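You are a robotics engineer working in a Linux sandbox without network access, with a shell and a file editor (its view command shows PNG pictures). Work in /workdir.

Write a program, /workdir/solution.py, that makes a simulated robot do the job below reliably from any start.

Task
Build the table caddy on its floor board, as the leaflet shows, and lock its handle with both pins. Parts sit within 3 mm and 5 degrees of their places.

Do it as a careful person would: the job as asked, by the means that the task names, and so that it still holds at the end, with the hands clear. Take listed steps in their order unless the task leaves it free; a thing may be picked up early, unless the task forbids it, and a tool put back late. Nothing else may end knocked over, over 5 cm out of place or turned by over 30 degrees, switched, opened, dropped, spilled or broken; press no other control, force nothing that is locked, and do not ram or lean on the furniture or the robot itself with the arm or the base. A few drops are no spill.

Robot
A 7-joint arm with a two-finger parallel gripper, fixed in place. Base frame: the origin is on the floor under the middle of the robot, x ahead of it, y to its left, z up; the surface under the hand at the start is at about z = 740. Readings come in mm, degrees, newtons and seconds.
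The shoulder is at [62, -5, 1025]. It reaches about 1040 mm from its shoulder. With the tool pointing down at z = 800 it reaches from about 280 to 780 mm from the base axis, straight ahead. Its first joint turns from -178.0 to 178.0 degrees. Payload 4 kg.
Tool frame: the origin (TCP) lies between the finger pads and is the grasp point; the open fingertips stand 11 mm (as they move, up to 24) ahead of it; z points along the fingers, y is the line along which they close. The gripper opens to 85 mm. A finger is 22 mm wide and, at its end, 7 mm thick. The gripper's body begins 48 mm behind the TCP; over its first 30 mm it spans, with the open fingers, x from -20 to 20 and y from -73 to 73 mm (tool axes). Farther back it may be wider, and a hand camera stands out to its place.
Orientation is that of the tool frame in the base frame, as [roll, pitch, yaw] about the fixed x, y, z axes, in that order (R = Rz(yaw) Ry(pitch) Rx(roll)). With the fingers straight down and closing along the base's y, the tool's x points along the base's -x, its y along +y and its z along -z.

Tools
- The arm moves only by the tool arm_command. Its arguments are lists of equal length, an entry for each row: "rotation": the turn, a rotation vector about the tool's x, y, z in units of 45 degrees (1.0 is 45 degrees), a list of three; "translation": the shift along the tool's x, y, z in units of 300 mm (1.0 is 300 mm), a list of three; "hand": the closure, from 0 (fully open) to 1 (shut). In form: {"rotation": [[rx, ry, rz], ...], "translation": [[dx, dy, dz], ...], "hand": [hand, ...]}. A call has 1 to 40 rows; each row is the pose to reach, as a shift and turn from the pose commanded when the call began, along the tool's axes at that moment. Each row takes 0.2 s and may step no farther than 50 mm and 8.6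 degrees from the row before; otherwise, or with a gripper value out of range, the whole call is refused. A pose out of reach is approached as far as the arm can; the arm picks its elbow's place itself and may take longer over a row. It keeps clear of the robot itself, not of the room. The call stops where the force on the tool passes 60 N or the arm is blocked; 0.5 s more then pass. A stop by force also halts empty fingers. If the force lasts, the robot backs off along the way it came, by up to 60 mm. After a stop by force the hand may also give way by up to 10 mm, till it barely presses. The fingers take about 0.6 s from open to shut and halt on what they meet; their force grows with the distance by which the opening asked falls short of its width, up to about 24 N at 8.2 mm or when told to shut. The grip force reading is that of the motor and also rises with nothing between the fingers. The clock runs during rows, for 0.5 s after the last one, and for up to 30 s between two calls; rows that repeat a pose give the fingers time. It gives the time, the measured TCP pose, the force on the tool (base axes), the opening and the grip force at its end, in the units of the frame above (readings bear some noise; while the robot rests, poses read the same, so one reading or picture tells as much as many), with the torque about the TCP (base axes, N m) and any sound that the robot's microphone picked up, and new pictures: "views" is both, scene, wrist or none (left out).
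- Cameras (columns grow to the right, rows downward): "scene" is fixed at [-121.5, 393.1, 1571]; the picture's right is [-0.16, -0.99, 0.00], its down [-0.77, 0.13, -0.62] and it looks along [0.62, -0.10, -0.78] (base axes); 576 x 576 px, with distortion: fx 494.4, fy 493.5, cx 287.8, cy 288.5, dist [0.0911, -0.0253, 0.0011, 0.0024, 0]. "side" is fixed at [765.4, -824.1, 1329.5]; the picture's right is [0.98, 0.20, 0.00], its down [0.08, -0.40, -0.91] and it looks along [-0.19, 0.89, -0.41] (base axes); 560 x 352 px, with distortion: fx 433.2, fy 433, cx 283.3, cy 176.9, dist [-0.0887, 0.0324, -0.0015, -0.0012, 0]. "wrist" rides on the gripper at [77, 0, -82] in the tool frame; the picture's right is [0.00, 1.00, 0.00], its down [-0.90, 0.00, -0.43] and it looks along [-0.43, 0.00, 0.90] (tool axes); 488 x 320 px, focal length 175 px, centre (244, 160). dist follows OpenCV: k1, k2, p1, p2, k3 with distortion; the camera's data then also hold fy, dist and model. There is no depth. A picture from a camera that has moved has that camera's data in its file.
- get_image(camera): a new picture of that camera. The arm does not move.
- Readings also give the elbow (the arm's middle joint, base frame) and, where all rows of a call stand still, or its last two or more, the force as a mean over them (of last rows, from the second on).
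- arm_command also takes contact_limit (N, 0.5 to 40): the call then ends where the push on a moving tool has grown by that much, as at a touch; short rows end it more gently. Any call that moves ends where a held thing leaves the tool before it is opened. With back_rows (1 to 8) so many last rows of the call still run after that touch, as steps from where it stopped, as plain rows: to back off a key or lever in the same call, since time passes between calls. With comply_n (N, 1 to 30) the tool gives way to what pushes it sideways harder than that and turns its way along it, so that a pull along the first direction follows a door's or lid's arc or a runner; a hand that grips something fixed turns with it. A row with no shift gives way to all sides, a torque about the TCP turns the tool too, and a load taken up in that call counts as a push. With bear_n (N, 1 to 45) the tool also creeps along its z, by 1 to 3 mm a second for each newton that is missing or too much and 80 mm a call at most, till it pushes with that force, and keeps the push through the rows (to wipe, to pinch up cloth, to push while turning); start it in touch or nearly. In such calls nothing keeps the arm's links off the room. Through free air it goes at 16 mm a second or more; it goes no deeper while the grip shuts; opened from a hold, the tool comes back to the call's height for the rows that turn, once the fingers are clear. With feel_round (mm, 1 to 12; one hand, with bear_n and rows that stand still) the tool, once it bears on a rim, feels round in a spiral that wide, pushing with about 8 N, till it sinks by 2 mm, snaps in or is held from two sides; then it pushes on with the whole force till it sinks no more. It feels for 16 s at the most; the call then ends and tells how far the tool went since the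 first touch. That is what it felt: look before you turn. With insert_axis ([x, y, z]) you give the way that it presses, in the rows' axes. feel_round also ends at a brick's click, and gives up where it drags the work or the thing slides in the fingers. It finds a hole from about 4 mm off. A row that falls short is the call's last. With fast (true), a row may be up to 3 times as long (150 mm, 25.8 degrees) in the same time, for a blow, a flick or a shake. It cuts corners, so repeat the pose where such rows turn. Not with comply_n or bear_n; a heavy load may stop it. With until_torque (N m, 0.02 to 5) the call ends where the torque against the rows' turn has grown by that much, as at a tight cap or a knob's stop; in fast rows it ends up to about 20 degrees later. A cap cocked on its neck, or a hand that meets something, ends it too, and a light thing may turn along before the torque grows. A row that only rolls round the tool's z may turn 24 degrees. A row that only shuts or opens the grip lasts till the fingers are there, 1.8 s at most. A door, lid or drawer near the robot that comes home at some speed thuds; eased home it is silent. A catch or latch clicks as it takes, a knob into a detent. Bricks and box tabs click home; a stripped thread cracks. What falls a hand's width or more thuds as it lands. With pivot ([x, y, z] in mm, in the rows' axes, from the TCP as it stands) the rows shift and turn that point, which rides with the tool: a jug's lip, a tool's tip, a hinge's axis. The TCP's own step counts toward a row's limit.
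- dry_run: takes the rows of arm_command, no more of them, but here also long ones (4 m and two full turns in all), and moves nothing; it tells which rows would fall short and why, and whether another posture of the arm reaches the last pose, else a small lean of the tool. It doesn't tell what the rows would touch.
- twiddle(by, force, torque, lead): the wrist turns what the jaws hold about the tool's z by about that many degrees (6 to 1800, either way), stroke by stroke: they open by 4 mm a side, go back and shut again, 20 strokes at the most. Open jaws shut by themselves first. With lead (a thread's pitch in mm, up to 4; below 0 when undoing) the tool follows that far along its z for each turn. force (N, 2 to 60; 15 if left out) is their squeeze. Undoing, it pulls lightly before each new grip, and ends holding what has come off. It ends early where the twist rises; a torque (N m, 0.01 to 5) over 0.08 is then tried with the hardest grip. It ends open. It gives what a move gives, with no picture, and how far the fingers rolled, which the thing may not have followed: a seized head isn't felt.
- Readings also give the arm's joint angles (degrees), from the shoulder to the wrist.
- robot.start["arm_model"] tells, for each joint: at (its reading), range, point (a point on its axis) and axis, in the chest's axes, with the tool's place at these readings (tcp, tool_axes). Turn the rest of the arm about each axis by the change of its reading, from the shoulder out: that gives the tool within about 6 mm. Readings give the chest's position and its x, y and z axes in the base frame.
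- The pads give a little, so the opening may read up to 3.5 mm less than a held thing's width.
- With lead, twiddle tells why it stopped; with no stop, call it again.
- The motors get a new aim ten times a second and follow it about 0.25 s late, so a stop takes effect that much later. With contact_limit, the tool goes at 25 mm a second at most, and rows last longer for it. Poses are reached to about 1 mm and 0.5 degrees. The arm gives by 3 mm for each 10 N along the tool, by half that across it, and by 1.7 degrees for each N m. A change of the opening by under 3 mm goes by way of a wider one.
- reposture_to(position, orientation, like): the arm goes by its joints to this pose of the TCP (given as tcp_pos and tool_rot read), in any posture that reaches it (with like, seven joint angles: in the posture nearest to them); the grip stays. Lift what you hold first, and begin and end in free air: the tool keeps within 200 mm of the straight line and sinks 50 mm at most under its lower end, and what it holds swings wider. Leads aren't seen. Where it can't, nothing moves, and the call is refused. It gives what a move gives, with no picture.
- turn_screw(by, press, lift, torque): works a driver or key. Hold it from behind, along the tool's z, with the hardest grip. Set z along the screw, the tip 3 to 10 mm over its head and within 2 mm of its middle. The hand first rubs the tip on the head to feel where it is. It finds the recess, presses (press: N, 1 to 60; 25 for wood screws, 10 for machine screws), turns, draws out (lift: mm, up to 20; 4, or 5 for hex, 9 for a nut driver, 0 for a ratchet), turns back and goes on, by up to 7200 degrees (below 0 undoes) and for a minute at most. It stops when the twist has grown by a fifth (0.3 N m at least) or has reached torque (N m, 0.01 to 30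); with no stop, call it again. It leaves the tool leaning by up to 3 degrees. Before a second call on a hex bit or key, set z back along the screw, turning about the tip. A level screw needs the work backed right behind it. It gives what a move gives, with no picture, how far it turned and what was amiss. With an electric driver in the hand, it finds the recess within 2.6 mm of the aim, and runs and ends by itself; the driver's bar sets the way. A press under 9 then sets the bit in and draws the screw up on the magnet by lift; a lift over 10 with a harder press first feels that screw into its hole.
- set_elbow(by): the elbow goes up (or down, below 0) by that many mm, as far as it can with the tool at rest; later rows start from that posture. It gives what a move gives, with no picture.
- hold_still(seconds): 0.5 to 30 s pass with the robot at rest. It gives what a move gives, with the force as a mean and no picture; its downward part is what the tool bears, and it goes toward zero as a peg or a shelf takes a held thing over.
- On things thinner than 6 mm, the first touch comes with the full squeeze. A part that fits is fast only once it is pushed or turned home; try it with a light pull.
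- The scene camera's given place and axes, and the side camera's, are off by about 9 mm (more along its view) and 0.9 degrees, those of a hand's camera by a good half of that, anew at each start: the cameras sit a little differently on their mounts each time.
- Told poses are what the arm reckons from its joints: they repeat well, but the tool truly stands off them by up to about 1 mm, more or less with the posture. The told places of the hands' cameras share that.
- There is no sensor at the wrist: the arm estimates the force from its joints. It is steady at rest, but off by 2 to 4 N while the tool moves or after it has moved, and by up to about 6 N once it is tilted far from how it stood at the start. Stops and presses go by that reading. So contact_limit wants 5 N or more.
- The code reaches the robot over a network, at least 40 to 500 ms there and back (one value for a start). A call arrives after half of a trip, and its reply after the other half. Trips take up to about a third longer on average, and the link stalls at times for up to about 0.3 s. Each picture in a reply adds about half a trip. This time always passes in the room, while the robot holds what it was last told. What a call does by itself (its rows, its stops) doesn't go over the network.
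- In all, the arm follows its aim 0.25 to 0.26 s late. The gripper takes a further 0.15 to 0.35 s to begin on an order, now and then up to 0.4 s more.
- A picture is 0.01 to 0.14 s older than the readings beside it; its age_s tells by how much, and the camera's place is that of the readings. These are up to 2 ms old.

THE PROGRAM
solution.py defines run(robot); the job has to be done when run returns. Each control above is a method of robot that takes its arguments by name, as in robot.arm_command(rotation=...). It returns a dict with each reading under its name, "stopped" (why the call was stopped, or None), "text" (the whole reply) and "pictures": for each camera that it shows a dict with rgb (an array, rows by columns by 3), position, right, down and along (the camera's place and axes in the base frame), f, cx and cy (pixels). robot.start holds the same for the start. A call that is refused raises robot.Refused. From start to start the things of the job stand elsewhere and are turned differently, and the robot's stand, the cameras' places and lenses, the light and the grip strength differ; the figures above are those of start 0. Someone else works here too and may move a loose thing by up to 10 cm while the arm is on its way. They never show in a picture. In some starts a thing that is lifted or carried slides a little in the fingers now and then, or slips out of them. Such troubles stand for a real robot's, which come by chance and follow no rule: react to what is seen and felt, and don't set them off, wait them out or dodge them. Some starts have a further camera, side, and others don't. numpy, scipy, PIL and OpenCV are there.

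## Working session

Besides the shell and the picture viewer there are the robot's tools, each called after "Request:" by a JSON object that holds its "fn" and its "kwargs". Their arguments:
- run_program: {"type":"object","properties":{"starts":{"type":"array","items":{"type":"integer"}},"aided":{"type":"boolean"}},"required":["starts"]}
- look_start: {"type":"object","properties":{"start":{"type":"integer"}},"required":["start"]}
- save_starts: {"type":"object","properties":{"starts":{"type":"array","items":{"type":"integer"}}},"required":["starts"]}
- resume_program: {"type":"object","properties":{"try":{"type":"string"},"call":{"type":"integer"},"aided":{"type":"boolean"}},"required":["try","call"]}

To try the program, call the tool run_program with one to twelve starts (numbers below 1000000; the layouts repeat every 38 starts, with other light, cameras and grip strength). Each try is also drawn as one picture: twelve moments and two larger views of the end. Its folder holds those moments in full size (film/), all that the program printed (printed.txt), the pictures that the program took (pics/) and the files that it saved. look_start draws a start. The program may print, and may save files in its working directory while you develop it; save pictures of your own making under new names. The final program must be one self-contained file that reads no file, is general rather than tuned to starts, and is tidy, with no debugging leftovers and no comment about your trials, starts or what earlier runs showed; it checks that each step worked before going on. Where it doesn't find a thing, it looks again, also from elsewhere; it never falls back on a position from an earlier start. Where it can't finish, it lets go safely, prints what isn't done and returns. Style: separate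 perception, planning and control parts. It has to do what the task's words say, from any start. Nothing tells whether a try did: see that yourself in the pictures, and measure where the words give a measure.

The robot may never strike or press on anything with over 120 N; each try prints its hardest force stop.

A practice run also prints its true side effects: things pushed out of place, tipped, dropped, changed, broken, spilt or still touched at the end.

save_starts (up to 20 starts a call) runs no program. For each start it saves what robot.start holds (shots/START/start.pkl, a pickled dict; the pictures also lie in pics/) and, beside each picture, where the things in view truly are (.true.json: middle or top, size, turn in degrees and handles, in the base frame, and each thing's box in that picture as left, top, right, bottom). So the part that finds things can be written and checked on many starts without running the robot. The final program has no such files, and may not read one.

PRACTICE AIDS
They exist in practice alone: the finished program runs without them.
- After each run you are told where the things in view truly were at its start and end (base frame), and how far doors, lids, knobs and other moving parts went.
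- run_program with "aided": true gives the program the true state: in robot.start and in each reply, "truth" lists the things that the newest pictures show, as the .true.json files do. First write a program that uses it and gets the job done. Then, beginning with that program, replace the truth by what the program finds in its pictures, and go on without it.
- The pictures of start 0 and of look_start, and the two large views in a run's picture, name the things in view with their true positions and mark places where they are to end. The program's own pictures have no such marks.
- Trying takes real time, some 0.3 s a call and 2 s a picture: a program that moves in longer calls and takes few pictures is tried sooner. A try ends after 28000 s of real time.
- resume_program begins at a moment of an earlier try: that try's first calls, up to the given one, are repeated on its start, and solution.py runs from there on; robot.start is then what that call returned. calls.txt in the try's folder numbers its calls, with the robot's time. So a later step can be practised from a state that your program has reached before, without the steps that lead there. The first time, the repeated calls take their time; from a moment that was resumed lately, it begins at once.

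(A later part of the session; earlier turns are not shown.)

```bash
cd /workdir && cat src/d_scene.py
```

```text
Sighting = collections.namedtuple("Sighting", "merit share frame parent")
Hold = collections.namedtuple("Hold", "seen slid unclear")

GROUNDS = (0, 9, 16)    # the table, a parts board and the floor board
ON_TABLE = spread((9, 9, 0.2), (0.03, 0.03, 3))
AT_REST = spread((1.5, 1.5, 0.7), (0.08, 0.08, 0.4))
HELD = spread((0.6, 0.4, 0.8), (0.3, 0.6, 0.3))    # of a held part: y between the pads, z downward
PIN_HELD = spread((0.6, 0.4, 0.25), (0.3, 0.6, 0.3))
EDGE_ON = spread((0.1, 0.4, 0.1), (0.3, 0.05, 0.3))    # where the pictures don't show how it hangs between the pads
THREADED = spread((0.6, 0.4, 0.3), (0.3, 1.0, 0.3))    # of the held bar about a hole that it runs through
SLID = spread((3, 0.4, 6), (0.3, 4, 0.3))
PIN_SLID = spread((0.6, 0.4, 6), (0.3, 0.8, 0.3))  # a pin is too small to show more than how low it hangs
SLIDES = [(0, 0), (12, 0), (12, 8), (12, -8), (22, 0), *((5, side * swing) for swing in (16, 28, 42) for side in (1, -1))]
LEAST_SLIDE = 3.2
MOST_DOUBT = 0.65       # of the sideways place of a held part's lower end
PLAY = {END_BOARD: spread((0.15, 0.15, 0.1), (0.4, 0.1, 0.2)), RAIL: spread((0.3, 0.2, 0.1), (0.5, 0.05, 0.1)),
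        DIVIDER: spread((0.3, 0.2, 0.1), (0.5, 0.1, 0.2)), BAR: spread((1.0, 0.3, 0.3), (0.5, 0.1, 0.1)),
        PIN: spread(0.3, 1.0)}                      # of a part in its holder or its seat
HALF_THREADED = spread((3, 0.5, 1.5), (0.7, 2, 1))
DRAGGED = spread((9, 0.7, 0.01), (0.01, 0.01, 0.5))    # of the caddy while the bar is pushed into it
RACKING = spread(0.01, (1.5, 0.01, 0.01))          # of an end board while the handle bar is pushed through it


def resting_turns(shape):
    """The ways in which a loose part can lie, apart from turns about the vertical."""
    slat = (X * 90, X * 0, X * 180)
    return [turn(way) for way in {END_BOARD: slat[:1], RAIL: slat, DIVIDER: slat, BAR: slat[1:2], PIN: (X * 90, Y * 90)}[shape]]


def resting_pose(shape, rotation, ground, spot=(0, 0)):
    """The pose of a shape that is turned so and rests on the ground with its middle over a spot."""
    middle = rotation @ shape.middle
    return pose((spot[0] - middle[0], spot[1] - middle[1], ground - (shape.corners @ rotation[2]).min()), rotation)


def tipped(local, angle):
    """The pose of a part on a parts board, tipped toward one of its faces."""
    foot = np.append(local[:2, 3], 8)
    return pose(foot, turn(np.cross(Z, local[:3, 1]) * angle)) @ pose(-foot) @ local


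def tipped_bar(x):
    """The pose in which the bar hangs in the end boards with its middle at this place along the floor board."""
    hole = np.array([np.sign(x) * SLOT_X, 0, HOLE_Z])
    droop = 5 * np.sign(x - hole[0]) if abs(x) > 35 and abs(x - hole[0]) > 8 else 0
    return pose(hole, turn(Y * droop)) @ pose((x - hole[0]) * X)


def flipped_poses(shape, frame):
    """A pose turned about the shape's long axis or end for end, through its middle."""
    turns = [shape.long_axis * angle for angle in (90, 180, 25, -25)] + [Y * 180] * (shape in (END_BOARD, PIN))
    return [frame @ pose(shape.middle, turn(vector)) @ pose(-shape.middle) for vector in turns]


def is_level(frame):
    return np.abs(frame[2, :3]).max() > 0.9998


def loose_play(frame):
    """The spread of a loose part's pose; a level one stays level."""
    upright = np.abs(frame[2, :3]) > 0.9
    return spread(np.where(upright, 0.3, 1.5), np.where(upright, 2.0, 0.15)) if is_level(frame) else spread(1.5, 1.0)


def lying_poses(shape):
    """Poses of a part that lies on the table or on one of the boards."""
    return [resting_pose(shape, rotation, TABLE_Z + ground) for rotation in resting_turns(shape) for ground in GROUNDS]


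class Scene:
    """What is known of the things on the table and of the cameras."""

    def __init__(self, start, hand):
        self.hand = hand
        self.grip = Body("grip", None, parent=self.hand)      # takes up whatever a held part has slid
        self.floor = Body("floor board", FLOOR)
        self.leaflet = Body("leaflet", LEAFLET)
        self.bar = Body("handle bar", BAR)
        self.kits = {name: Body(name, shape) for name, shape in KITS.items()}
        self.parts = {name: Body(name, shape, local, self.kits[kit]) for name, (shape, kit, local) in PARTS.items()}
        self.parts[self.bar.name] = self.bar
        self.placed = set()
        self.mounts = {name: Body(name, None) for name in start["pictures"]}
        self.usual = {}

    def things(self):
        bodies = [self.floor, self.leaflet, *self.kits.values(), *self.parts.values()]
        return [body for body in bodies if body.lineage()[-1] in self.placed or self.hand in body.lineage()]

    def family(self, head):
        return [head] + [part for part in self.parts.values() if head in part.lineage()[1:]]

    def in_hand(self, part):
        return inverse(self.hand.pose) @ part.pose

    def view(self, name, picture, robot_boxes):
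        view = View(name, picture, self.mounts[name], robot_boxes)
        self.usual.setdefault(name, usual_colour(view))
        return view

    def support(self, views, bodies):
        return edge_support(views, bodies, self.things())

    def confirmed(self, views, bodies, share=0.6):
        """Whether the pictures together show these bodies where they are thought to be, or one of them clearly does."""
        shares, tried = np.transpose([self.support([view], bodies) for view in views])
        return shares @ tried >= share * tried.sum() >= share * 12 or np.any((shares > 0.88) & (tried >= 40))

    def fit(self, views, tracked, freedom, search=False):
        """Fits some bodies; the fixed cameras give a little, as the arm's told pose is a little off."""
        slack = {view.slack: spread(0.15, 0.03) if view.name == "wrist" else spread(1.0, 0.04) for view in views}
        return fit_edges(views, tracked, self.things(), {**slack, **freedom}, search)

    def play(self, part):
        return HALF_THREADED if part is self.bar and abs(part.local[0, 3]) > 25 else PLAY[part.shape]

    def follow_up(self, body, views, bar_shifted=False):
        """Corrects the pose of a thing at rest, and of what it sits in. Returns whether it is there."""
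        root, things, bar = body.lineage()[-1], self.things(), self.bar
        family = self.family(root)
        saved = [member.local for member in family]
        for looseness in (1, 4):
            for member in family[1:]:
                member.local = member.anchor
            own = AT_REST * looseness
            if root in self.parts.values():
                own = loose_play(root.pose) if root.shape is PIN and looseness == 1 else spread(1.5, 1.0) * looseness
            if looseness > 1:
                search_edges(views, family, things, {root: own})
            for member in family[1:] if root is self.floor else []:
                if member is bar and bar_shifted:
                    search_edges(views, [bar], things, {bar: self.play(bar) + 2 * np.eye(6)[0]})
                elif member.shape is END_BOARD and bar.parent is self.grip:
                    search_edges(views, [member], things, {member: RACKING})
            freedom = {root: own, **{member: self.play(member) for member in family[1:]}}
            self.fit(views, family, freedom)
            if bar in family[1:] and self.family(bar) == [bar] and self.read_bar_shift(views):
                self.fit(views, family, freedom)
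            if self.confirmed(views, [body], 0.7) and self.confirmed(views, family, 0.72):
                if bar in family[1:]:
                    bar.anchor = shifted(bar.anchor, (bar.local - bar.anchor)[0, 3] * X)
                return True
            for member, local in zip(family, saved):
                member.local = local
        return False

    def follow_drag(self, views):
        """Corrects the pose of the caddy that the bar may have taken along. Returns how far it has gone."""
        before = self.floor.pose
        search_edges(views, self.family(self.floor), self.things(), {self.floor: DRAGGED})
        if not self.follow_up(self.floor, views):
            self.floor.put(before)
            if not self.follow_up(self.floor, views):
                return np.inf
        return gap(before, self.floor.pose)[0]

    def hang(self, part, drop=0.0, swing=0.0, pivot=None):
        """Puts a held part back at its anchor in the hand, or so much lower and swung.

        The grip's z points downward, and its origin is the TCP unless another pivot is given.
        """
        down = -self.hand.pose[2, :3]
        origin = (0, 0, 0) if pivot is None else apply(inverse(self.hand.pose), pivot)
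        self.grip.local = pose(origin, turn(Y * np.degrees(np.arctan2(down[0], down[2]))))
        part.parent = self.grip
        part.local = pose(drop * Z, turn(Y * swing)) @ inverse(self.grip.local) @ part.anchor

    def bearings(self):
        """The middles of those holes in the end boards that the bar runs through."""
        holes = apply(self.floor.pose, [(x, 0, HOLE_Z) for x in (-SLOT_X, SLOT_X)])
        along, across, up = apply(inverse(self.bar.pose), holes).T
        return holes[(np.abs(along) < 118) & (np.hypot(across, up) < 6)]

    def follow_hold(self, part, views, refine=True):
        """Corrects where a part sits in the fingers.

        Tells whether it is seen there, whether it has slid, and whether the pictures leave its swing unclear.
        """
        bearings = self.bearings() if part is self.bar else []
        if len(bearings):
            self.hang(part, pivot=bearings.mean(0))
            self.fit(views, [part], {self.grip: THREADED / len(bearings) ** 2})
            return Hold(self.confirmed(views, [part], 0.5), False, False)
        best, change, doubt, before = 0.0, np.eye(4), 0.0, (self.grip.local, part.local)
        length = self.hand.pose[2, 3] - apply(part.pose, part.shape.corners)[:, 2].min()
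        for drop, swing in SLIDES[:1 if part.shape is PIN else None]:
            self.hang(part, drop, swing)
            left = self.fit(views, [part], {self.grip: PIN_SLID if part.shape is PIN else SLID}, search=True)
            shares, tried = np.transpose([self.support([view], [part]) for view in views])
            weights = np.minimum(tried, 30)
            merit = shares @ weights / max(weights.sum(), 12) - 0.06 * bool(drop or swing)
            if merit > max(best, 0.5):
                best, change = merit, in_pad_plane(self.in_hand(part) @ inverse(part.anchor))
                doubt = np.radians(left[self.grip][4]) * length
            if best > 0.84:
                break
        corners, unclear = apply(part.anchor, part.shape.corners), doubt > MOST_DOUBT and part.shape is not PIN
        slid = np.linalg.norm(apply(change, corners) - corners, axis=1).max() > LEAST_SLIDE + 4 * doubt * unclear
        if slid:
            part.anchor = change @ part.anchor
        if slid or refine:
            self.hang(part)
            self.fit(views, [part], {self.grip: PIN_HELD if part.shape is PIN else EDGE_ON if unclear else HELD})
        else:
            self.grip.local, part.local = before
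        return Hold(best > 0, slid, unclear)

    def seats(self, shape):
        """The leaflet's places for a shape, as (parent, pose in it)."""
        return [(self.bar if shape is PIN else self.floor, local) for local in SEATS[shape]]

    def holders(self, shape, leaning=False):
        """The places on the parts boards that hold a shape upright, as (parent, pose in it, depth).

        A slat also stands on end in any slot that takes it. With `leaning`, the ways to lean there are listed too.
        """
        places = [(kit, local, HOLDER_DEPTH[shape], 6 * (shape is END_BOARD)) for own, kit, local in PARTS.values() if own is shape]
        if shape in (RAIL, DIVIDER):
            places += [(kit, foot @ pose(shape.high[0] * Z, turn(Y * angle)), depth, lean)
                       for kit, foot, depth, lean in STANDS for angle in (90, -90)]
        return [(self.kits[kit], tipped(local, angle), depth) for kit, local, depth, lean in places
                for angle in {0, lean * leaning, -lean * leaning}]

    def vacant(self, frame, part):
        """Whether no other part stands where this one would be."""
        others = Boxes.join(other.boxes() for other in self.things() if other is not part and other in self.parts.values())
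        return part.shape.boxes.grown(-1.5).moved(frame).clearance(others) > 0

    def find(self, body, views, centre, radius):
        """Searches the pictures for a thing and whatever sits in it. Returns whether it was found."""
        before, family, is_part = body.pose, self.family(body), body in self.parts.values()
        body.put(before)
        self.placed.discard(body)
        masks = {view: edge_mask(view, self.things()) for view in views}
        evidence = Evidence(views, self.things(), body.shape, self.usual) if is_part else None

        def tried_out(colour, frame, parent=None):
            body.put(frame)
            everything = self.things() + family
            freedom = ON_TABLE if not is_part else spread(2, 3) if parent else spread(5, 4)
            fit_edges(views, family, everything, {body: freedom}, search=True, reaches=(2.5, 1.5))
            shares, tried = np.transpose([edge_support([view], family, everything, masks) for view in views])
            share, sunk = shares @ tried / max(tried.sum(), 1), self.sunk(body) if is_part else 0
            sound = share > (0.7 if parent else 0.55) and tried.sum() >= 20
            if is_part:
                colour = evidence.covered(body.middle()[None], body.pose[None, :3, :3])[0]
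                witnesses = {view if view.name == "wrist" else view.name for view, count in zip(views, shares * tried) if count > 8}
                sound = sound and len(witnesses) > 1 and colour > -0.1 and sunk < 20 * (share - 0.5)
            merit = share + 0.3 * colour + 0.04 * bool(parent) - 0.01 * sunk - (not sound)
            return Sighting(merit, share * sound, body.pose, parent)

        def best_of(sightings):
            return sorted(sightings, key=lambda sighting: -sighting.merit)[:3]

        seeds = lying_poses(body.shape) if is_part else [flat(0, 0, TABLE_Z - body.shape.low[2])]
        guesses = self.by_colour(body, views, seeds, centre, radius)
        guesses += [(0, *place) for place in (self.landings(body, before) if is_part else [])]
        best = best_of(tried_out(*guess) for guess in guesses)
        if is_part and (body.shape is PIN or not best or best[0].share < 0.9):
            best = best_of(best + [tried_out(0, frame) for frame in search_poses(evidence, centre, radius, 14)])
            for sighting in [sighting for sighting in best if sighting.parent is None]:
                best += [tried_out(0, frame) for frame in flipped_poses(body.shape, sighting.frame)]
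        best = [sighting for sighting in best_of(best) if sighting.merit > 0.55]
        body.put(*((best[0].frame, best[0].parent) if best else (before,)))
        if best:
            self.placed.add(body)
            if body is self.bar:
                self.read_bar_roll(views)
            if body.shape is PIN and not body.parent:
                self.level(body, views)
        return bool(best)

    def level(self, part, views):
        """Sets a small part square on the table or a board, if the pictures allow that."""
        free, share = part.pose, self.support(views, [part])[0]
        upright = np.abs(free[2, :3]).argmax()
        up = free[:3, upright] * np.sign(free[2, upright])
        rotation = turn(np.degrees(np.cross(up, Z))) @ free[:3, :3]
        frame = min((resting_pose(part.shape, rotation, TABLE_Z + ground + 0.3, part.middle()) for ground in GROUNDS),
                    key=lambda frame: gap(frame, free)[0])
        if up[2] > 0.97 and gap(frame, free)[0] < 5:
            part.put(frame)
            self.fit(views, [part], {part: loose_play(frame)})
            part.put(part.pose if self.support(views, [part])[0] > share - 0.1 else free)

    def review(self, views):
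        """Looks for what a falling part may have knocked aside. What shows nowhere else is taken to be covered up."""
        for body in self.things():
            share, tried = self.support(views, [body])
            if share < 0.62 and tried > 40 and body is not self.leaflet and self.hand not in body.lineage():
                if not self.follow_up(body, views):
                    state = body.local, body.anchor, body.parent
                    if not self.find(body, views, body.middle(), 160):
                        body.local, body.anchor, body.parent = state
                        self.placed.add(body)

    def landings(self, part, before):
        """Where a lost part may sit, as (pose, parent): in a holder, in a seat, or straight under where it was."""
        sockets = [place[:2] for place in self.holders(part.shape, leaning=True)
                   if np.linalg.norm((place[0].pose @ place[1] - before)[:2, 3]) < 120]
        sockets += self.seats(part.shape)
        if part is self.bar and np.linalg.norm((inverse(self.floor.pose) @ before)[1:3, 3] - (0, HOLE_Z)) < 25:
            sockets += [(self.floor, tipped_bar(x)) for x in range(-200, 201, 16)]
        places = [(parent.pose @ local, parent) for parent, local in sockets
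                  if parent in self.things() and (part is self.bar or self.vacant(parent.pose @ local, part))]
        others = Boxes.join([TABLE] + [thing.boxes() for thing in self.things()])
        falls = (shifted(before, -drop * Z) for drop in range(0, 500, 3))
        return places + [(next((frame for frame in falls if part.shape.boxes.moved(frame).clearance(others) < 1), before), None)]

    def sunk(self, part):
        """How deep a part seems to be in the table or in another thing."""
        others = Boxes.join([TABLE] + [thing.boxes() for thing in self.things() if part not in thing.lineage()])
        return max(0.0, -part.boxes().clearance(others))

    def by_colour(self, body, views, seeds, centre, radius):
        """The likeliest places where a thing lies in one of the seed poses, as (how well the colours fit, pose)."""
        members = [(member.shape, inverse(body.pose) @ member.pose) for member in self.family(body)
                   if member.shape.wood != "board" and (member is body or member.shape is not PIN)]
        covers = Boxes.join(thing.boxes() for thing in self.things()
                            if thing.shape.wood != "board" and (thing is not self.floor or body.shape.wood == "orange"))
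        headings = bearing(centre) + np.array([-160, -20]) if body is self.leaflet else (0, 360)    # it faces the robot
        proposals = [proposal for seed in seeds if members
                     for proposal in propose(views, self.usual, members, seed, centre, radius, covers, 6, headings)]
        chosen = []
        for colour, frame in sorted(proposals, key=lambda proposal: -proposal[0]):
            alike = [np.linalg.norm(apply(frame, body.shape.middle) - apply(other, body.shape.middle)) < 25
                     for _, other in chosen]
            if colour > 0.25 and sum(alike) < 5:
                chosen.append((colour, frame))
        return chosen[:10]

    def locate(self, body, views, centre, radius):
        """Confirms a thing where it was, else finds it or what it sits in elsewhere. Returns whether it is known."""
        root = body.lineage()[-1]
        if root in self.placed and self.follow_up(body, views, bar_shifted=True):
            return True
        if root is not body and not (root in self.placed and self.follow_up(root, views)):
            return self.find(root, views, centre, radius) and self.follow_up(body, views)
        return self.find(body, views, centre, radius)

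    def hole_darkness(self, views, axis, shifts):
        """How dark the bar is where pin holes along an axis would be, for each of some shifts along its length.

        Returns the darkness and the sharpness of each sight of a hole, the latter 0 where it is hidden.
        """
        solids, sights = solids_of(thing for thing in self.things() if thing is not self.bar), []
        for view, end, side in itertools.product(views, (-1, 1), (-1, 1)):
            ring = np.array([0 * X, end * 8 * X, -end * 8 * X, 5.8 * np.cross(X, axis), -5.8 * np.cross(X, axis)])
            spots = apply(self.bar.pose, np.outer(end * PIN_X + shifts, X)[:, None] + ring + side * 8.1 * axis)
            sight = view.pose[:3, 3] - spots[len(shifts) // 2, 0]
            sharpness = view.focal[0] * (side * self.bar.pose[:3, :3] @ axis) @ sight / (sight @ sight)
            if sharpness > 0.1:
                seen = view.sees(spots.reshape(-1, 3), solids).reshape(len(shifts), -1)
                seen[:, 3:] &= sharpness > 0.4
                level = np.log(lookup(view.image, view.project(spots)[0]).mean(2) + 4)
                telling = seen[:, 0] & seen[:, 1] & (seen.sum(1) > 2)
                darkness = np.where(seen, level, np.inf)[:, 1:].min(1) - level[:, 0]
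                sights.append((np.where(telling, darkness, 0), telling * sharpness))
        return np.reshape(sights, (-1, 2, len(shifts))).transpose(1, 0, 2)

    def read_bar_roll(self, views):
        """Turns the model of the bar by a quarter if its holes show in the other pair of faces."""
        means = []
        for axis in (Z, Y):
            darkness, sharpness = self.hole_darkness(views, axis, np.zeros(1))
            means.append(np.average(darkness, weights=sharpness ** 2) if sharpness.any() else 0.15)
        if means[1] > means[0]:
            self.bar.put(self.bar.pose @ pose(rotation=turn(X * 90)), self.bar.parent)

    def read_bar_shift(self, views):
        """Moves the model of the bar along its length, if its ends and holes clearly show elsewhere.

        Returns whether they do.
        """
        bar, local, shifts, outlines = self.bar, self.bar.local, np.arange(-44.0, 45.0), []
        darkness = np.convolve(self.hole_darkness(views, Z, shifts)[0].clip(0, 0.8).sum(0), np.ones(5) / 5, "same")
        for shift in shifts[::2]:
            bar.local = local @ pose(shift * X)
            share, tried = self.support(views, [bar])
            outlines.append((share - 0.75) * tried)
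        merits = np.interp(shifts, shifts[::2], outlines) + 8 * np.minimum(darkness, 1)
        elsewhere = merits.max() > merits[np.abs(shifts) < 2.5].max() + 4
        bar.local = local @ pose(elsewhere * shifts[merits.argmax()] * X)
        return elsewhere

    def mount_spread(self, name):
        return spread(5, 0.6) if name == "wrist" else spread(12, 1.0)

    def floor_guesses(self, views, centre, radius):
        """Poses at which the colours suggest the floor board, well apart from each other and the likeliest first."""
        seed, guesses = flat(0, 0, TABLE_Z - FLOOR.low[2]), []
        for _, frame in propose(views, self.usual, [(FLOOR, np.eye(4))], seed, centre, radius, Boxes.join([]), 40):
            if all(gap(frame, other)[0] > 80 for other in guesses):
                guesses.append(frame)
        return guesses[:4]

    def align_cameras(self, views, around):
        """A first correction of each camera's place, from the floor board. Returns whether the board was found.

        If it was not, it is left at its likeliest place.
        """
        wrist_views, wrist = [view for view in views if view.name == "wrist"], self.mounts["wrist"]
        floor, misses = [self.floor], []
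        for guess in self.floor_guesses(views, around, 450):
            self.floor.put(self.floor_guesses(wrist_views, guess[:3, 3], 60)[0])
            fit_edges(wrist_views, floor, floor, {self.floor: ON_TABLE, wrist: self.mount_spread("wrist")}, True)
            shares = [edge_support([view], floor, floor)[0] for view in wrist_views]
            if min(shares) > 0.7:
                break
            misses.append((sum(shares), self.floor.pose))
            wrist.local = np.eye(4)
        else:
            self.floor.put(max(misses, key=lambda miss: miss[0])[1])
            return False
        self.placed.add(self.floor)
        for name, mount in self.mounts.items():
            own = [view for view in views if view.name == name]
            if mount is not wrist and own:
                fit_edges(own, floor, floor, {mount: self.mount_spread(name)}, True)
        return True

    def calibrate(self, views):
        """Fits all that was found and the cameras' mounts to all these pictures together."""
        things = self.things()
        for name, mount in self.mounts.items():
            own = [view for view in views if view.name == name]
            if name != "wrist" and own:
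                fit_edges(own, things, things, {mount: self.mount_spread(name) / 2}, True)
        freedom = {body: spread(3, 2) if body is self.bar else ON_TABLE for body in things if body.parent is None}
        freedom.update({mount: self.mount_spread(name) for name, mount in self.mounts.items()})
        freedom.update({view.slack: spread(0.35, 0.04) for view in views if view.name == "wrist"})
        fit_edges(views, things, things, freedom, reaches=(4, 2.5, 1.5, 1.3))
```

```bash
cd /workdir && cat src/e_plan.py
```

```text
# ======================================================================================
# Planning
# ======================================================================================

POINTING_DOWN = turn(X * 180)
FINGER_ROOMS = (10.0, 6.0, 3.5, 2.0)     # on each side of a part before the fingers close, the widest that fits
ON_END_RISK = {BAR: 1.0, DIVIDER: 0.8, RAIL: 2.0}     # the cost of standing a part on end with nothing round it
LEAST_ROOM = 0.35
SAG = 25.0                          # allowed for under a carried part, in case it slides
PALM_ROOM = Boxes.span((-28, 28), (-24, 24), (-70, -40))


class Reach:
    """What the arm can reach with its elbow up."""

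    def __init__(self, start):
        model = start["arm_model"]
        points = np.array(model["point"]) + start["chest position"]
        self.shoulder = np.append(points[0, :2], points[1, 2])
        self.upper_arm = np.linalg.norm(points[3] - points[1])
        self.forearm = np.linalg.norm(points[5] - points[3])
        self.length = self.upper_arm + self.forearm - 15
        self.hand = np.linalg.norm(np.add(model["tcp"], start["chest position"]) - points[5])

    def joints(self, tools):
        """Places of the wrist and the elbow for an array of tool poses."""
        wrist = tools[:, :3, 3] - self.hand * tools[:, :3, 2]
        length = np.linalg.norm(wrist - self.shoulder, axis=1, keepdims=True)
        outward = (wrist - self.shoulder) / length
        along = (self.upper_arm ** 2 - self.forearm ** 2 + length ** 2) / (2 * length)
        rise = np.sqrt(np.maximum(self.upper_arm ** 2 - along ** 2, 0))
        return wrist, self.shoulder + along * outward + rise * unit(Z - outward * outward[:, 2:])

    def posture(self, tools):
        """For each tool pose, the room left to the arm's limits (mm; a degree counts 3) and the last joint's angle."""
        wrist, elbow = self.joints(tools)
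        fingers, forearm, offset = tools[:, :3, 2], unit(wrist - elbow), wrist - self.shoulder
        hinge = unit(np.cross(forearm, fingers))
        bend = np.degrees(np.arccos(np.clip(np.sum(forearm * fingers, axis=1), -1, 1)))
        twist = np.degrees(np.arccos(np.clip(np.sum(hinge * unit(np.cross(Z, offset)), axis=1), -1, 1)))
        roll = np.degrees(np.arctan2(np.sum(tools[:, :3, 0] * hinge, axis=1),
                                     np.sum(tools[:, :3, 0] * np.cross(fingers, hinge), axis=1)))
        length = np.linalg.norm(offset, axis=1)
        room = np.min([self.length - length, length - 300, 3 * (112 - bend), 3 * (bend - 18),
                       3 * (135 - twist), np.linalg.norm(offset[:, :2], axis=1) - 230], axis=0)
        return room, roll

    def judge(self, tools):
        """The same, with the last joint's limit counted in."""
        room, roll = self.posture(tools)
        return np.minimum(room, 3 * (166 - np.abs(roll))), roll

    def follows(self, start, path, roll=None):
        """Whether the arm can follow a path from a pose at which its last joint stands at `roll`."""
        rooms, rolls = self.posture(np.concatenate([start[None], path]))
        rolls = np.unwrap(rolls, period=360)
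        if roll is not None:
            rolls += 360 * round((roll - rolls[0]) / 360)
        return (np.abs(rolls).max() <= max(168, abs(rolls[0]) + 1, abs(rolls[-1]) + 1) and abs(rolls[-1]) <= 180
                and rooms.min() >= min(-6, rooms[0] - 3, rooms[-1] - 3))

    def forearm_boxes(self, tools):
        return Boxes.join(Boxes.beam(wrist, elbow, Z, 55, 65, 45) for wrist, elbow in zip(*self.joints(tools)))

    def azimuth(self, point):
        return bearing(point[:2] - self.shoulder[:2])

    def polar(self, radius, azimuth, z):
        return np.append(self.shoulder[:2], z) + turn(Z * azimuth) @ X * radius


class Grasp:
    """A pose of the tool in a part's frame, with the part's width there and how poor a hold it is.

    In a rough grasp the pads meet edges, not faces, so the part may turn as they close.
    """

    def __init__(self, shape, tool, width, cost=0.0, rough=False):
        self.tool, self.width, self.cost, self.rough = tool, width, cost, rough
        between = np.linspace(-40, fingertip(width), 30)[:, None, None] * Z + np.array([-14, 0, 14])[:, None] * X
        between = between.reshape(-1, 3)
        deepest = between[shape.boxes.distance_to(apply(tool, between)) < 1.5, 2].min(initial=10)
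        self.standoff = max(42.0, fingertip(width) - deepest + 14)    # how far back the fingertips are clear of it

    def holds(self, width):
        """Whether shut fingers that stand this far apart have the part."""
        return width > 3 if self.rough else abs(width - self.width) < 2.3


# Where a shape can be held: closing axis, width, points between the pads, how far the fingertips pass them, cost.
GRIP_SITES = {
    END_BOARD: [(Y, 12, [(0, 0, 134), (0, 0, 112)], 16, 0.0), (X, 40, [(0, 0, 136)], 13, 0.4)],
    RAIL: [(Y, 8, [(x, 0, 5) for x in (-38, -20, 20, 38)], 13, 0.0),
           (Y, 8, [(x, 0, 9) for x in (-22, 22)], 7, 0.3), (Z, 36, [(x, 0, 0) for x in (-60, -22, 22, 60)], 10, 0.4)],
    DIVIDER: [(Y, 8, [(x, 0, 7) for x in (-22, 0, 22)], 10, 0.0), (Z, 36, [(x, 0, 0) for x in (-20, 0, 20)], 10, 0.4)],
    BAR: [(axis, 16, [(x, 0, 0) for x in (-75, -56, -38, -22, 22, 38, 56, 75)], 10, 0.0) for axis in (Y, Z)],
    PIN: [(X, 15.8, [(0, y, 19) for y in (0, -8.5, 8.5, -11, 11)], 14, 0.0), (X, 15.8, [(0, 0, 23)], 3, 1.5),
          (Y, 7.8, [(0, 0, 19)], 13, 0.3), (Y, 7.8, [(0, 0, 23)], 3, 1.8)],
}


@functools.cache
def grasps_of(shape):
    """All the ways to hold a shape, among them those that keep the fingers off whatever it lies on."""
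    volume = shape.boxes.half.prod(1)
    balance = volume @ shape.boxes.centre / volume.sum()
    weight = 8 * volume.sum() * 6e-6
    grasps = []
    for axis, width, points, depth, site_cost in GRIP_SITES[shape]:
        tip, fingers, palm = fingertip(width), finger_boxes(width + 1), palm_boxes(width)
        pad = np.stack(np.meshgrid(np.arange(-10, 11, 2), [0], tip - np.arange(1, 37, 2)), axis=-1).reshape(-1, 3)
        for point, angle in itertools.product(points, np.arange(0, 360, 7.5 if shape is END_BOARD else 15)):
            approach = turn(axis * angle) @ np.roll(axis, 1)
            deep = pose(point + approach * (depth - tip), np.column_stack([np.cross(axis, approach), axis, approach]))
            tools = [deep]
            for ground in np.array([1, -1, 1, -1])[:, None] * np.repeat([np.roll(axis, 1), np.roll(axis, 2)], 2, axis=0):
                excess = (apply(deep, fingers.corners()) @ ground).max() - (shape.corners @ ground).max() + 1.2
                if excess > 0 and ground @ approach > -0.01:
                    tools.append(shifted(deep, -excess * ground))
            for tool in tools:
                touching = np.all([shape.boxes.distance_to(apply(tool, pad + side * (width / 2 - 0.4) * Y)) < 0.01
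                                   for side in (-1, 1)], axis=0)
                if touching.sum() < 14 or fingers.moved(tool).clearance(shape.boxes) < 0.2:
                    continue
                contact = apply(tool, pad[touching])
                radius = np.linalg.norm(contact - contact.mean(0), axis=1).mean()
                cost = site_cost + 12 / touching.sum() + weight * np.linalg.norm(contact.mean(0) - balance) / radius / 25
                for hand in (tool, tool @ flat(0, 0, 0, 180)):
                    if Boxes.join([palm, PALM_ROOM]).moved(hand).clearance(shape.boxes) > 0.5:
                        grasps.append(Grasp(shape, hand, width, cost))
    return grasps


def pinches_of(part):
    """Rough grasps of a loose part, with the fingertips level however it leans."""
    shape, frame = part.shape, part.pose
    skin = np.linspace(shape.edges[:, 0], shape.edges[:, 1], 60).reshape(-1, 3)
    across, grasps = unit(np.cross(Z + 0.01 * X, frame[:3, :3] @ shape.long_axis)), []
    for closing, tilt in itertools.product((across, np.cross(across, Z)), (0, 15, -15, 30, -30, 45, -45)):
        approach = turn(closing * tilt) @ -Z
        axes = inverse(frame) @ pose(part.middle(), np.column_stack([np.cross(closing, approach), closing, approach]))
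        points = apply(inverse(axes), skin)
        for site in np.arange(-80, 81, 8):
            band = points[np.abs(points[:, 0] - site) < 10]
            if len(band) == 0 or abs(band[:, 0].mean() - site) > 7 or not 7 < np.ptp(band[:, 1]) < 64:
                continue
            left, right = band[:, 1].min(), band[:, 1].max()
            contact = max(band[np.abs(band[:, 1] - side) < 0.5, 2].min() for side in (left, right))
            width = round(right - left)
            for depth, yaw in itertools.product((3.5, 6, 11), (0, 180)):
                tool = axes @ flat(site, (left + right) / 2, contact + depth - fingertip(width), yaw)
                if hand_boxes(width + 3).moved(tool).clearance(shape.boxes) > 0.2:
                    grasps.append(Grasp(shape, tool, width, abs(site) / 60 + 6 / depth, rough=True))
    return grasps


class Station:
    """A place where a part can rest, and the straight way by which it gets there or leaves.

    `depth` of the way's `run` lies inside a socket. The part starts on it tipped by the rotation vector `lean`.
    """

    def __init__(self, local, parent=None, way_in=-Z, depth=0.0, run=None, cost=0.0, lean=(0, 0, 0)):
        self.local, self.parent, self.cost = local, parent, cost
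        self.local_way, self.depth, self.lean = way_in, depth, lean
        self.run = depth + 22 if run is None else run

    @property
    def frame(self):
        return self.parent.pose if self.parent else np.eye(4)

    @property
    def pose(self):
        return self.frame @ self.local

    @property
    def way_in(self):
        return self.frame[:3, :3] @ self.local_way

    def short_of(self, distance):
        tipped = turn(np.multiply(self.lean, np.clip((distance - 6) / 10, 0, 1)))
        return self.frame @ pose(self.local[:3, 3] - distance * tipped @ self.local_way, tipped @ self.local[:3, :3])

    def twins(self, shape):
        return [Station(self.local @ twin, self.parent, self.local_way, self.depth, self.run, self.cost, self.lean)
                for twin in shape.twins]


def tool_coordinates(tool):
    """Position, swing away from pointing down, and turn about the vertical: six numbers that blend well."""
    axis = np.cross(-Z, tool[:3, 2])
    swing = unit(axis) * np.degrees(np.arctan2(np.linalg.norm(axis), -tool[2, 2]))
    return np.array([*tool[:3, 3], *swing[:2], bearing(turn(-swing) @ tool[:3, 0])])


def tool_pose(coordinates):
    x, y, z, swing_x, swing_y, yaw = coordinates
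    return pose((x, y, z), turn((swing_x, swing_y, 0)) @ turn(Z * yaw) @ POINTING_DOWN)


def smooth_path(waypoints, step, turn_step=7.5):
    """Tool poses, one for each row, through waypoints in tool coordinates, eased at the ends and corners.

    `step` is the longest shift of a row: one number, or one for each leg.
    """
    waypoints = np.array(waypoints)
    legs = np.diff(waypoints, axis=0)
    rows = np.maximum(np.linalg.norm(legs[:, :3], axis=1) / step,
                      (np.linalg.norm(legs[:, 3:5], axis=1) + np.abs(legs[:, 5])) / turn_step)
    stamps = np.append(0, np.cumsum(rows + 1e-6))
    times = np.linspace(0, stamps[-1], int(np.ceil(stamps[-1])) + 1)
    samples = np.column_stack([np.interp(times, stamps, column) for column in waypoints.T])
    padded = np.vstack([samples[:1], samples, samples[-1:], samples[-1:]])
    return np.array([tool_pose(c) for c in (padded[:-2] + padded[1:-1] + padded[2:]) / 3])


def keeps_clear(boxes, sag, start, path, obstacles, margin):
    """Whether boxes that ride on the tool, `sag` lower, pass the obstacles with a margin that shrinks toward the ends."""
    def clearance(tool):
        return boxes.moved(shifted(tool, -sag * Z)).clearance(obstacles, margin + 2)

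    ends = [(end, clearance(end) - 1.5) for end in (start, path[-1])]
    for tool in path[np.argsort(np.abs(np.arange(len(path)) - len(path) / 2))]:
        needed = min(margin, *(room + (margin + 2) * np.linalg.norm((tool - end)[:3, 3] * (0.006, 0.006, 0.001))
                               for end, room in ends))
        if clearance(tool) < needed:
            return False
    return True


class Planner:
    """Chooses grasps, resting places and paths that the arm reaches and that touch nothing."""

    def __init__(self, scene, reach):
        self.scene, self.reach = scene, reach
        self.failures = []          # tool poses at which a move has gone wrong

    def obstacles(self, without=None):
        return Boxes.join([TABLE] + [body.boxes().grown(10 if body.shape is LEAFLET else 0)
                                     for body in self.scene.things() if body is not without])

    def hand_room(self, tools, width, obstacles):
        """How well the hand clears the obstacles at these poses: 0 is not at all, 1 is enough, 3 is amply."""
        room = np.inf
        for boxes, enough in ((finger_boxes(width), 0.7), (palm_boxes(width), 5.0)):
            if room > LEAST_ROOM:
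                swept = Boxes.join(boxes.moved(tool) for tool in tools)
                room = min(room, swept.clearance(obstacles, 3 * enough) / enough)
        return room

    def opening(self, tool, grasp, obstacles):
        """The opening with which the fingers can come to a grasp or leave it, and the room that they have then."""
        tools = [tool @ pose(-distance * Z) for distance in np.linspace(0, grasp.standoff, 4)]
        for rank, side in enumerate(FINGER_ROOMS):
            room = self.hand_room(tools, grasp.width + 2 * side, obstacles)
            if room > 1:
                break
        return grasp.width + 2 * side, min(room, (3, 2, 1.3, 0.8)[rank])

    def costs(self, part, station, grasps):
        """What it costs to take or leave a part at a station with each grasp; infinite where it can't be done."""
        obstacles, holds = self.obstacles(part), np.array([grasp.tool for grasp in grasps])
        way = np.array([station.short_of(d) for d in np.linspace(0, station.run, 2 + int(station.run / 20))])
        tools, away, back = way[0] @ holds, way[-1] @ holds, way[0] @ holds
        back[:, :3, 3] -= np.array([[grasp.standoff] for grasp in grasps]) * tools[:, :3, 2]
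        margins, rolls = zip(*(self.reach.judge(t) for t in (tools, away, back)))
        margin = np.where(np.ptp(rolls, axis=0) < 90, np.min(np.add(margins, [[0], [0], [5]]), axis=0), -np.inf)
        tilt = np.degrees(np.arccos(np.clip(-tools[:, 2, 2], -1, 1)))
        failed = sum((np.abs(tools - tool)[:, :3] * (60, 60, 60, 1)).max((1, 2)) < 12 for tool in self.failures)
        extra = station.cost + tilt / 60 + 1.5 * np.maximum(0, 1 - margin / 45) ** 2 + 0.5 * failed
        costs = np.full(len(grasps), np.inf)
        for i in np.nonzero((margin > -5) & (tilt < 93))[0]:
            room = self.hand_room(way @ holds[i], grasps[i].width, obstacles)
            if room > LEAST_ROOM:
                room = min(room, self.opening(tools[i], grasps[i], obstacles)[1])
            if room > LEAST_ROOM and self.reach.forearm_boxes(np.array([tools[i], away[i]])).clearance(obstacles) > 15:
                blind = obstacles.hide(apply(away[i], HAND_CAMERA), station.pose[None, :3, 3] + Z)[0]
                costs[i] = extra[i] + 0.15 * (3 - room) + 4 * max(0, 1 - room) + 0.4 * blind
        return costs

    def cheapest(self, part, grasps, so_far, stations):
        """The best (cost, grasp, station), given what each grasp has cost so far."""
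        usable = np.nonzero(np.isfinite(so_far))[0]
        best = (np.inf, None, None)
        for station in stations if len(usable) else []:
            costs = so_far[usable] + self.costs(part, station, [grasps[i] for i in usable])
            if costs.min() < best[0]:
                best = (costs.min(), grasps[usable[costs.argmin()]], station)
        return best

    def source_of(self, part):
        """Where a part rests now, with the way by which it comes free."""
        if part.parent is None:     # it may have been measured a little too deep in whatever it lies on
            return Station(shifted(part.pose, (min(self.scene.sunk(part), 3) + 0.7) * Z))
        if part.shape is BAR:
            return Station(part.pose, run=0)
        return Station(part.pose, depth=SEAT_DEPTH[part.shape] if self.scene.floor in part.lineage() else
                       max(HOLDER_DEPTH[part.shape], 18.0))

    def taking(self, part, grasps=None):
        """The grasps of a part, all exact ones unless given, and what it costs to take it with each."""
        grasps = grasps or grasps_of(part.shape)
        return grasps, np.array([grasp.cost for grasp in grasps]) + self.costs(part, self.source_of(part), grasps)

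    def next_move(self, parts, goals, grasp=None):
        """The (part, grasp, station) that fills the hardest of the goals, or else leads toward one by way of a rest.

        A goal is a list of stations that serve alike; `grasp` is given for a part that is in the hand already.
        Returns None if there is no such move.
        """
        askew = [part for part in parts if part.shape is PIN and part.parent is None and not is_level(part.pose)]
        if askew:       # too small for its lean to be measured well, so it is laid flat first
            _, pinch, station = self.into_the_open(askew[0])
            if pinch:
                return askew[0], pinch, station
        ways = [(part, [grasp], np.zeros(1)) if grasp else (part, *self.taking(part)) for part in parts]
        goals = [[twin for station in goal for twin in station.twins(parts[0].shape)] for goal in goals]
        table = [[(*self.cheapest(*way, goal), way[0]) for way in ways] for goal in goals]
        pairings = [[row[i] for row, i in zip(table, order)] for order in itertools.permutations(range(len(ways)))]
        pairing = min(pairings, key=lambda moves: sum(min(move[0], 50) for move in moves))

        def options():
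            yield sorted(pairing, key=lambda move: -move[0])
            yield sorted(sum(table, []), key=lambda move: move[0])
            yield ((*self.by_way_of_rest(*way, sum(goals, [])), way[0]) for way in ways)
            yield ((*self.into_the_open(part), part) for part in parts if part.parent is None)

        return next(((part, grasp, station) for moves in options() for _, grasp, station, part in moves if grasp), None)

    def into_the_open(self, part):
        """The best way to pinch an awkwardly lying part and bring it to a free spot."""
        return self.cheapest(part, *self.taking(part, pinches_of(part)), self.open_places(part, [part.pose[:3, :3]]))

    def by_way_of_rest(self, part, grasps, so_far, goals):
        """The best first move to a resting place from which one or two more grasps bring a part to a goal."""
        rests, every = self.rests(part), grasps_of(part.shape)
        if not rests:
            return np.inf, None, None
        holding = np.array([grasp.cost for grasp in every]) + 3
        at_rest = np.array([self.costs(part, rest, every) for rest in rests])
        finish = holding + np.min([self.costs(part, goal, every) for goal in goals], axis=0)
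        once = (at_rest + finish).min(1)
        twice = (at_rest + holding + (at_rest + once[:, None]).min(0)).min(1)
        for rest, onward in zip(rests, np.minimum(once, twice)):
            rest.cost += onward
        return self.cheapest(part, grasps, so_far, [rest for rest in rests if np.isfinite(rest.cost)])

    def free_spots(self, part, count):
        """Places on the table, among the things on it, that have most room around them."""
        things = [body for body in self.scene.things() if body is not part]
        outline = cv2.convexHull(Boxes.join(body.boxes() for body in things).corners()[:, :2].astype(np.float32))
        grid = np.array([self.reach.polar(radius, azimuth, TABLE_Z + 5) for radius in range(380, 640, 30)
                         for azimuth in range(-90, 135, 3)])
        grid = grid[[cv2.pointPolygonTest(outline, tuple(spot[:2]), True) > 15 for spot in grid]]
        lying = Boxes.join(body.boxes() for body in things)
        standing = Boxes.join(body.boxes() for body in things if body.shape.wood != "board")
        room, ground = lying.distance_to(grid), np.full(len(grid), TABLE_Z)
        for kit in self.scene.kits.values():
            inside = (kit.shape.high[:2] - np.abs(apply(inverse(kit.pose), grid)[:, :2])).min(1)
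            holders = Boxes.join([standing, kit.boxes().subset(slice(1, None))])
            on_board = np.minimum(inside + 15, holders.distance_to(grid + 9 * Z))
            room, ground = np.where(inside > 15, on_board, room), np.where(inside > 15, kit.pose[2, 3], ground)
        merit = np.minimum(room, 60) + 0.3 * np.minimum(standing.distance_to(grid + 60 * Z), 200)
        spots = []
        for _ in range(count):
            best = merit.argmax()
            spots.append((grid[best, :2], ground[best]))
            merit[np.linalg.norm(grid - grid[best], axis=1) < 110] = -np.inf
        return spots

    def open_places(self, part, rotations, cost=0.0):
        """Stations at free spots for a part that is turned in one of these ways, and then about the vertical."""
        others = Boxes.join(body.boxes() for body in self.scene.things() if body is not part)
        frames = [resting_pose(part.shape, turn(Z * yaw) @ rotation, ground, spot)
                  for spot, ground in self.free_spots(part, 3) for rotation in rotations for yaw in range(0, 360, 45)]
        return [Station(frame, cost=cost) for frame in frames
                if part.shape.boxes.moved(shifted(frame, 6 * Z)).clearance(others) > 5]

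    def rests(self, part):
        """Places where a part can be put down to take it in another grasp."""
        shape = part.shape
        rotations = [rotation @ twin[:3, :3] for rotation in resting_turns(shape)[:2] for twin in shape.twins]
        stations = self.open_places(part, list({tuple(np.round(turned[2]) + 0): turned for turned in rotations}.values()))
        if shape in ON_END_RISK:
            stations += self.open_places(part, [turn(Y * 90), turn(Y * -90)], ON_END_RISK[shape])
        for kit, local, depth in self.scene.holders(shape):
            if self.scene.vacant(kit.pose @ local, part):
                stations += Station(local, kit, depth=depth, cost=0.3 + 0.3 * (depth < 15)).twins(shape)
        return stations

    def display(self, tool, width, part, eye):
        """A tool pose a little over this one, turned so that a distant camera sees the held part from the side."""
        inward = unit((self.reach.shoulder - tool[:3, 3]) * (1, 1, 0))
        tools = np.array([pose(tool[:3, 3] + 70 * Z + way * inward, turn(Z * yaw) @ tool[:3, :3])
                          for way in (0, 60) for yaw in range(-90, 91, 15)])
        corners, merits = apply(self.scene.in_hand(part), part.shape.corners), []
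        for shown, margin in zip(tools, self.reach.judge(tools)[0]):
            robot = Boxes.join([hand_boxes(width).moved(shown), self.reach.forearm_boxes(shown[None])])
            facing = abs(shown[:3, 1] @ unit(eye - shown[:3, 3]))
            merits.append(facing * np.mean(~robot.hide(eye, apply(shown, corners))) - gap(shown, tool)[1] / 900 - (margin < 20))
        return tools[np.argmax(merits)]

    def route(self, start, goal, width, part=None, roll=None):
        """The lowest free path between two tool poses, with `part` in the hand if given; None if there is none."""
        obstacles, movers = self.obstacles(part), [(hand_boxes(width), 0.0)]
        if part:
            movers += [(part.shape.boxes.moved(self.scene.in_hand(part)), sag) for sag in (0.0, SAG)]
        paths = [path for path in self.paths(start, goal, bool(part)) if self.reach.follows(start, path, roll)]
        for (margin, count), path in itertools.product(((20, 3), (6, 2), (0, 2)), paths):
            if (all(keeps_clear(boxes, sag, start, path, obstacles, margin) for boxes, sag in movers[:count])
                    and self.reach.forearm_boxes(path[::2]).clearance(obstacles) > margin / 2):
                return path
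        return None

    def corner(self, end, height, inward):
        """A waypoint over the end of a path; where the arm is too short, the hand points outward to make up for it."""
        outward = unit(end[:2] - self.reach.shoulder[:2])
        choices = [np.r_[end[:2] - inward * outward, height, end[3:5] + lean * outward[::-1] * (1, -1), end[5]]
                   for lean in (0, 8, 16, 24, 32)]
        wrists = self.reach.joints(np.array([tool_pose(choice) for choice in choices]))[0]
        spare = self.reach.length - np.linalg.norm(wrists - self.reach.shoulder, axis=1)
        return choices[np.argmax(spare > 12)]

    def paths(self, start, goal, loaded):
        """Ways between two tool poses: straight, or lifted and drawn in toward the robot; the lowest first.

        A loaded hand goes slower and rather up than toward the table's edge.
        """
        first, last = tool_coordinates(start), tool_coordinates(goal)
        speed, inward_cost = (28, 3.0) if loaded else (38, 1.2)
        detours = [(0, 0), *itertools.product((25, 50, 80, 110, 140, 180, 220, 270, 320), (0, 50, 120))]
        for (lift, inward), extra in itertools.product(sorted(detours, key=lambda d: d[0] + inward_cost * d[1]), (0, -360, 360)):
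            last[5] = first[5] + wrap(last[5] - first[5]) + extra
            height = max(min(first[2], last[2]) + lift, first[2], last[2])
            corners = [self.corner(end, height, inward) for end in (first, last) if lift]
            waypoints = np.array([first, *corners, last])
            yield smooth_path(waypoints, np.clip(np.linalg.norm(np.diff(waypoints[:, :3], axis=0), axis=1) / 4, 10, speed))
```

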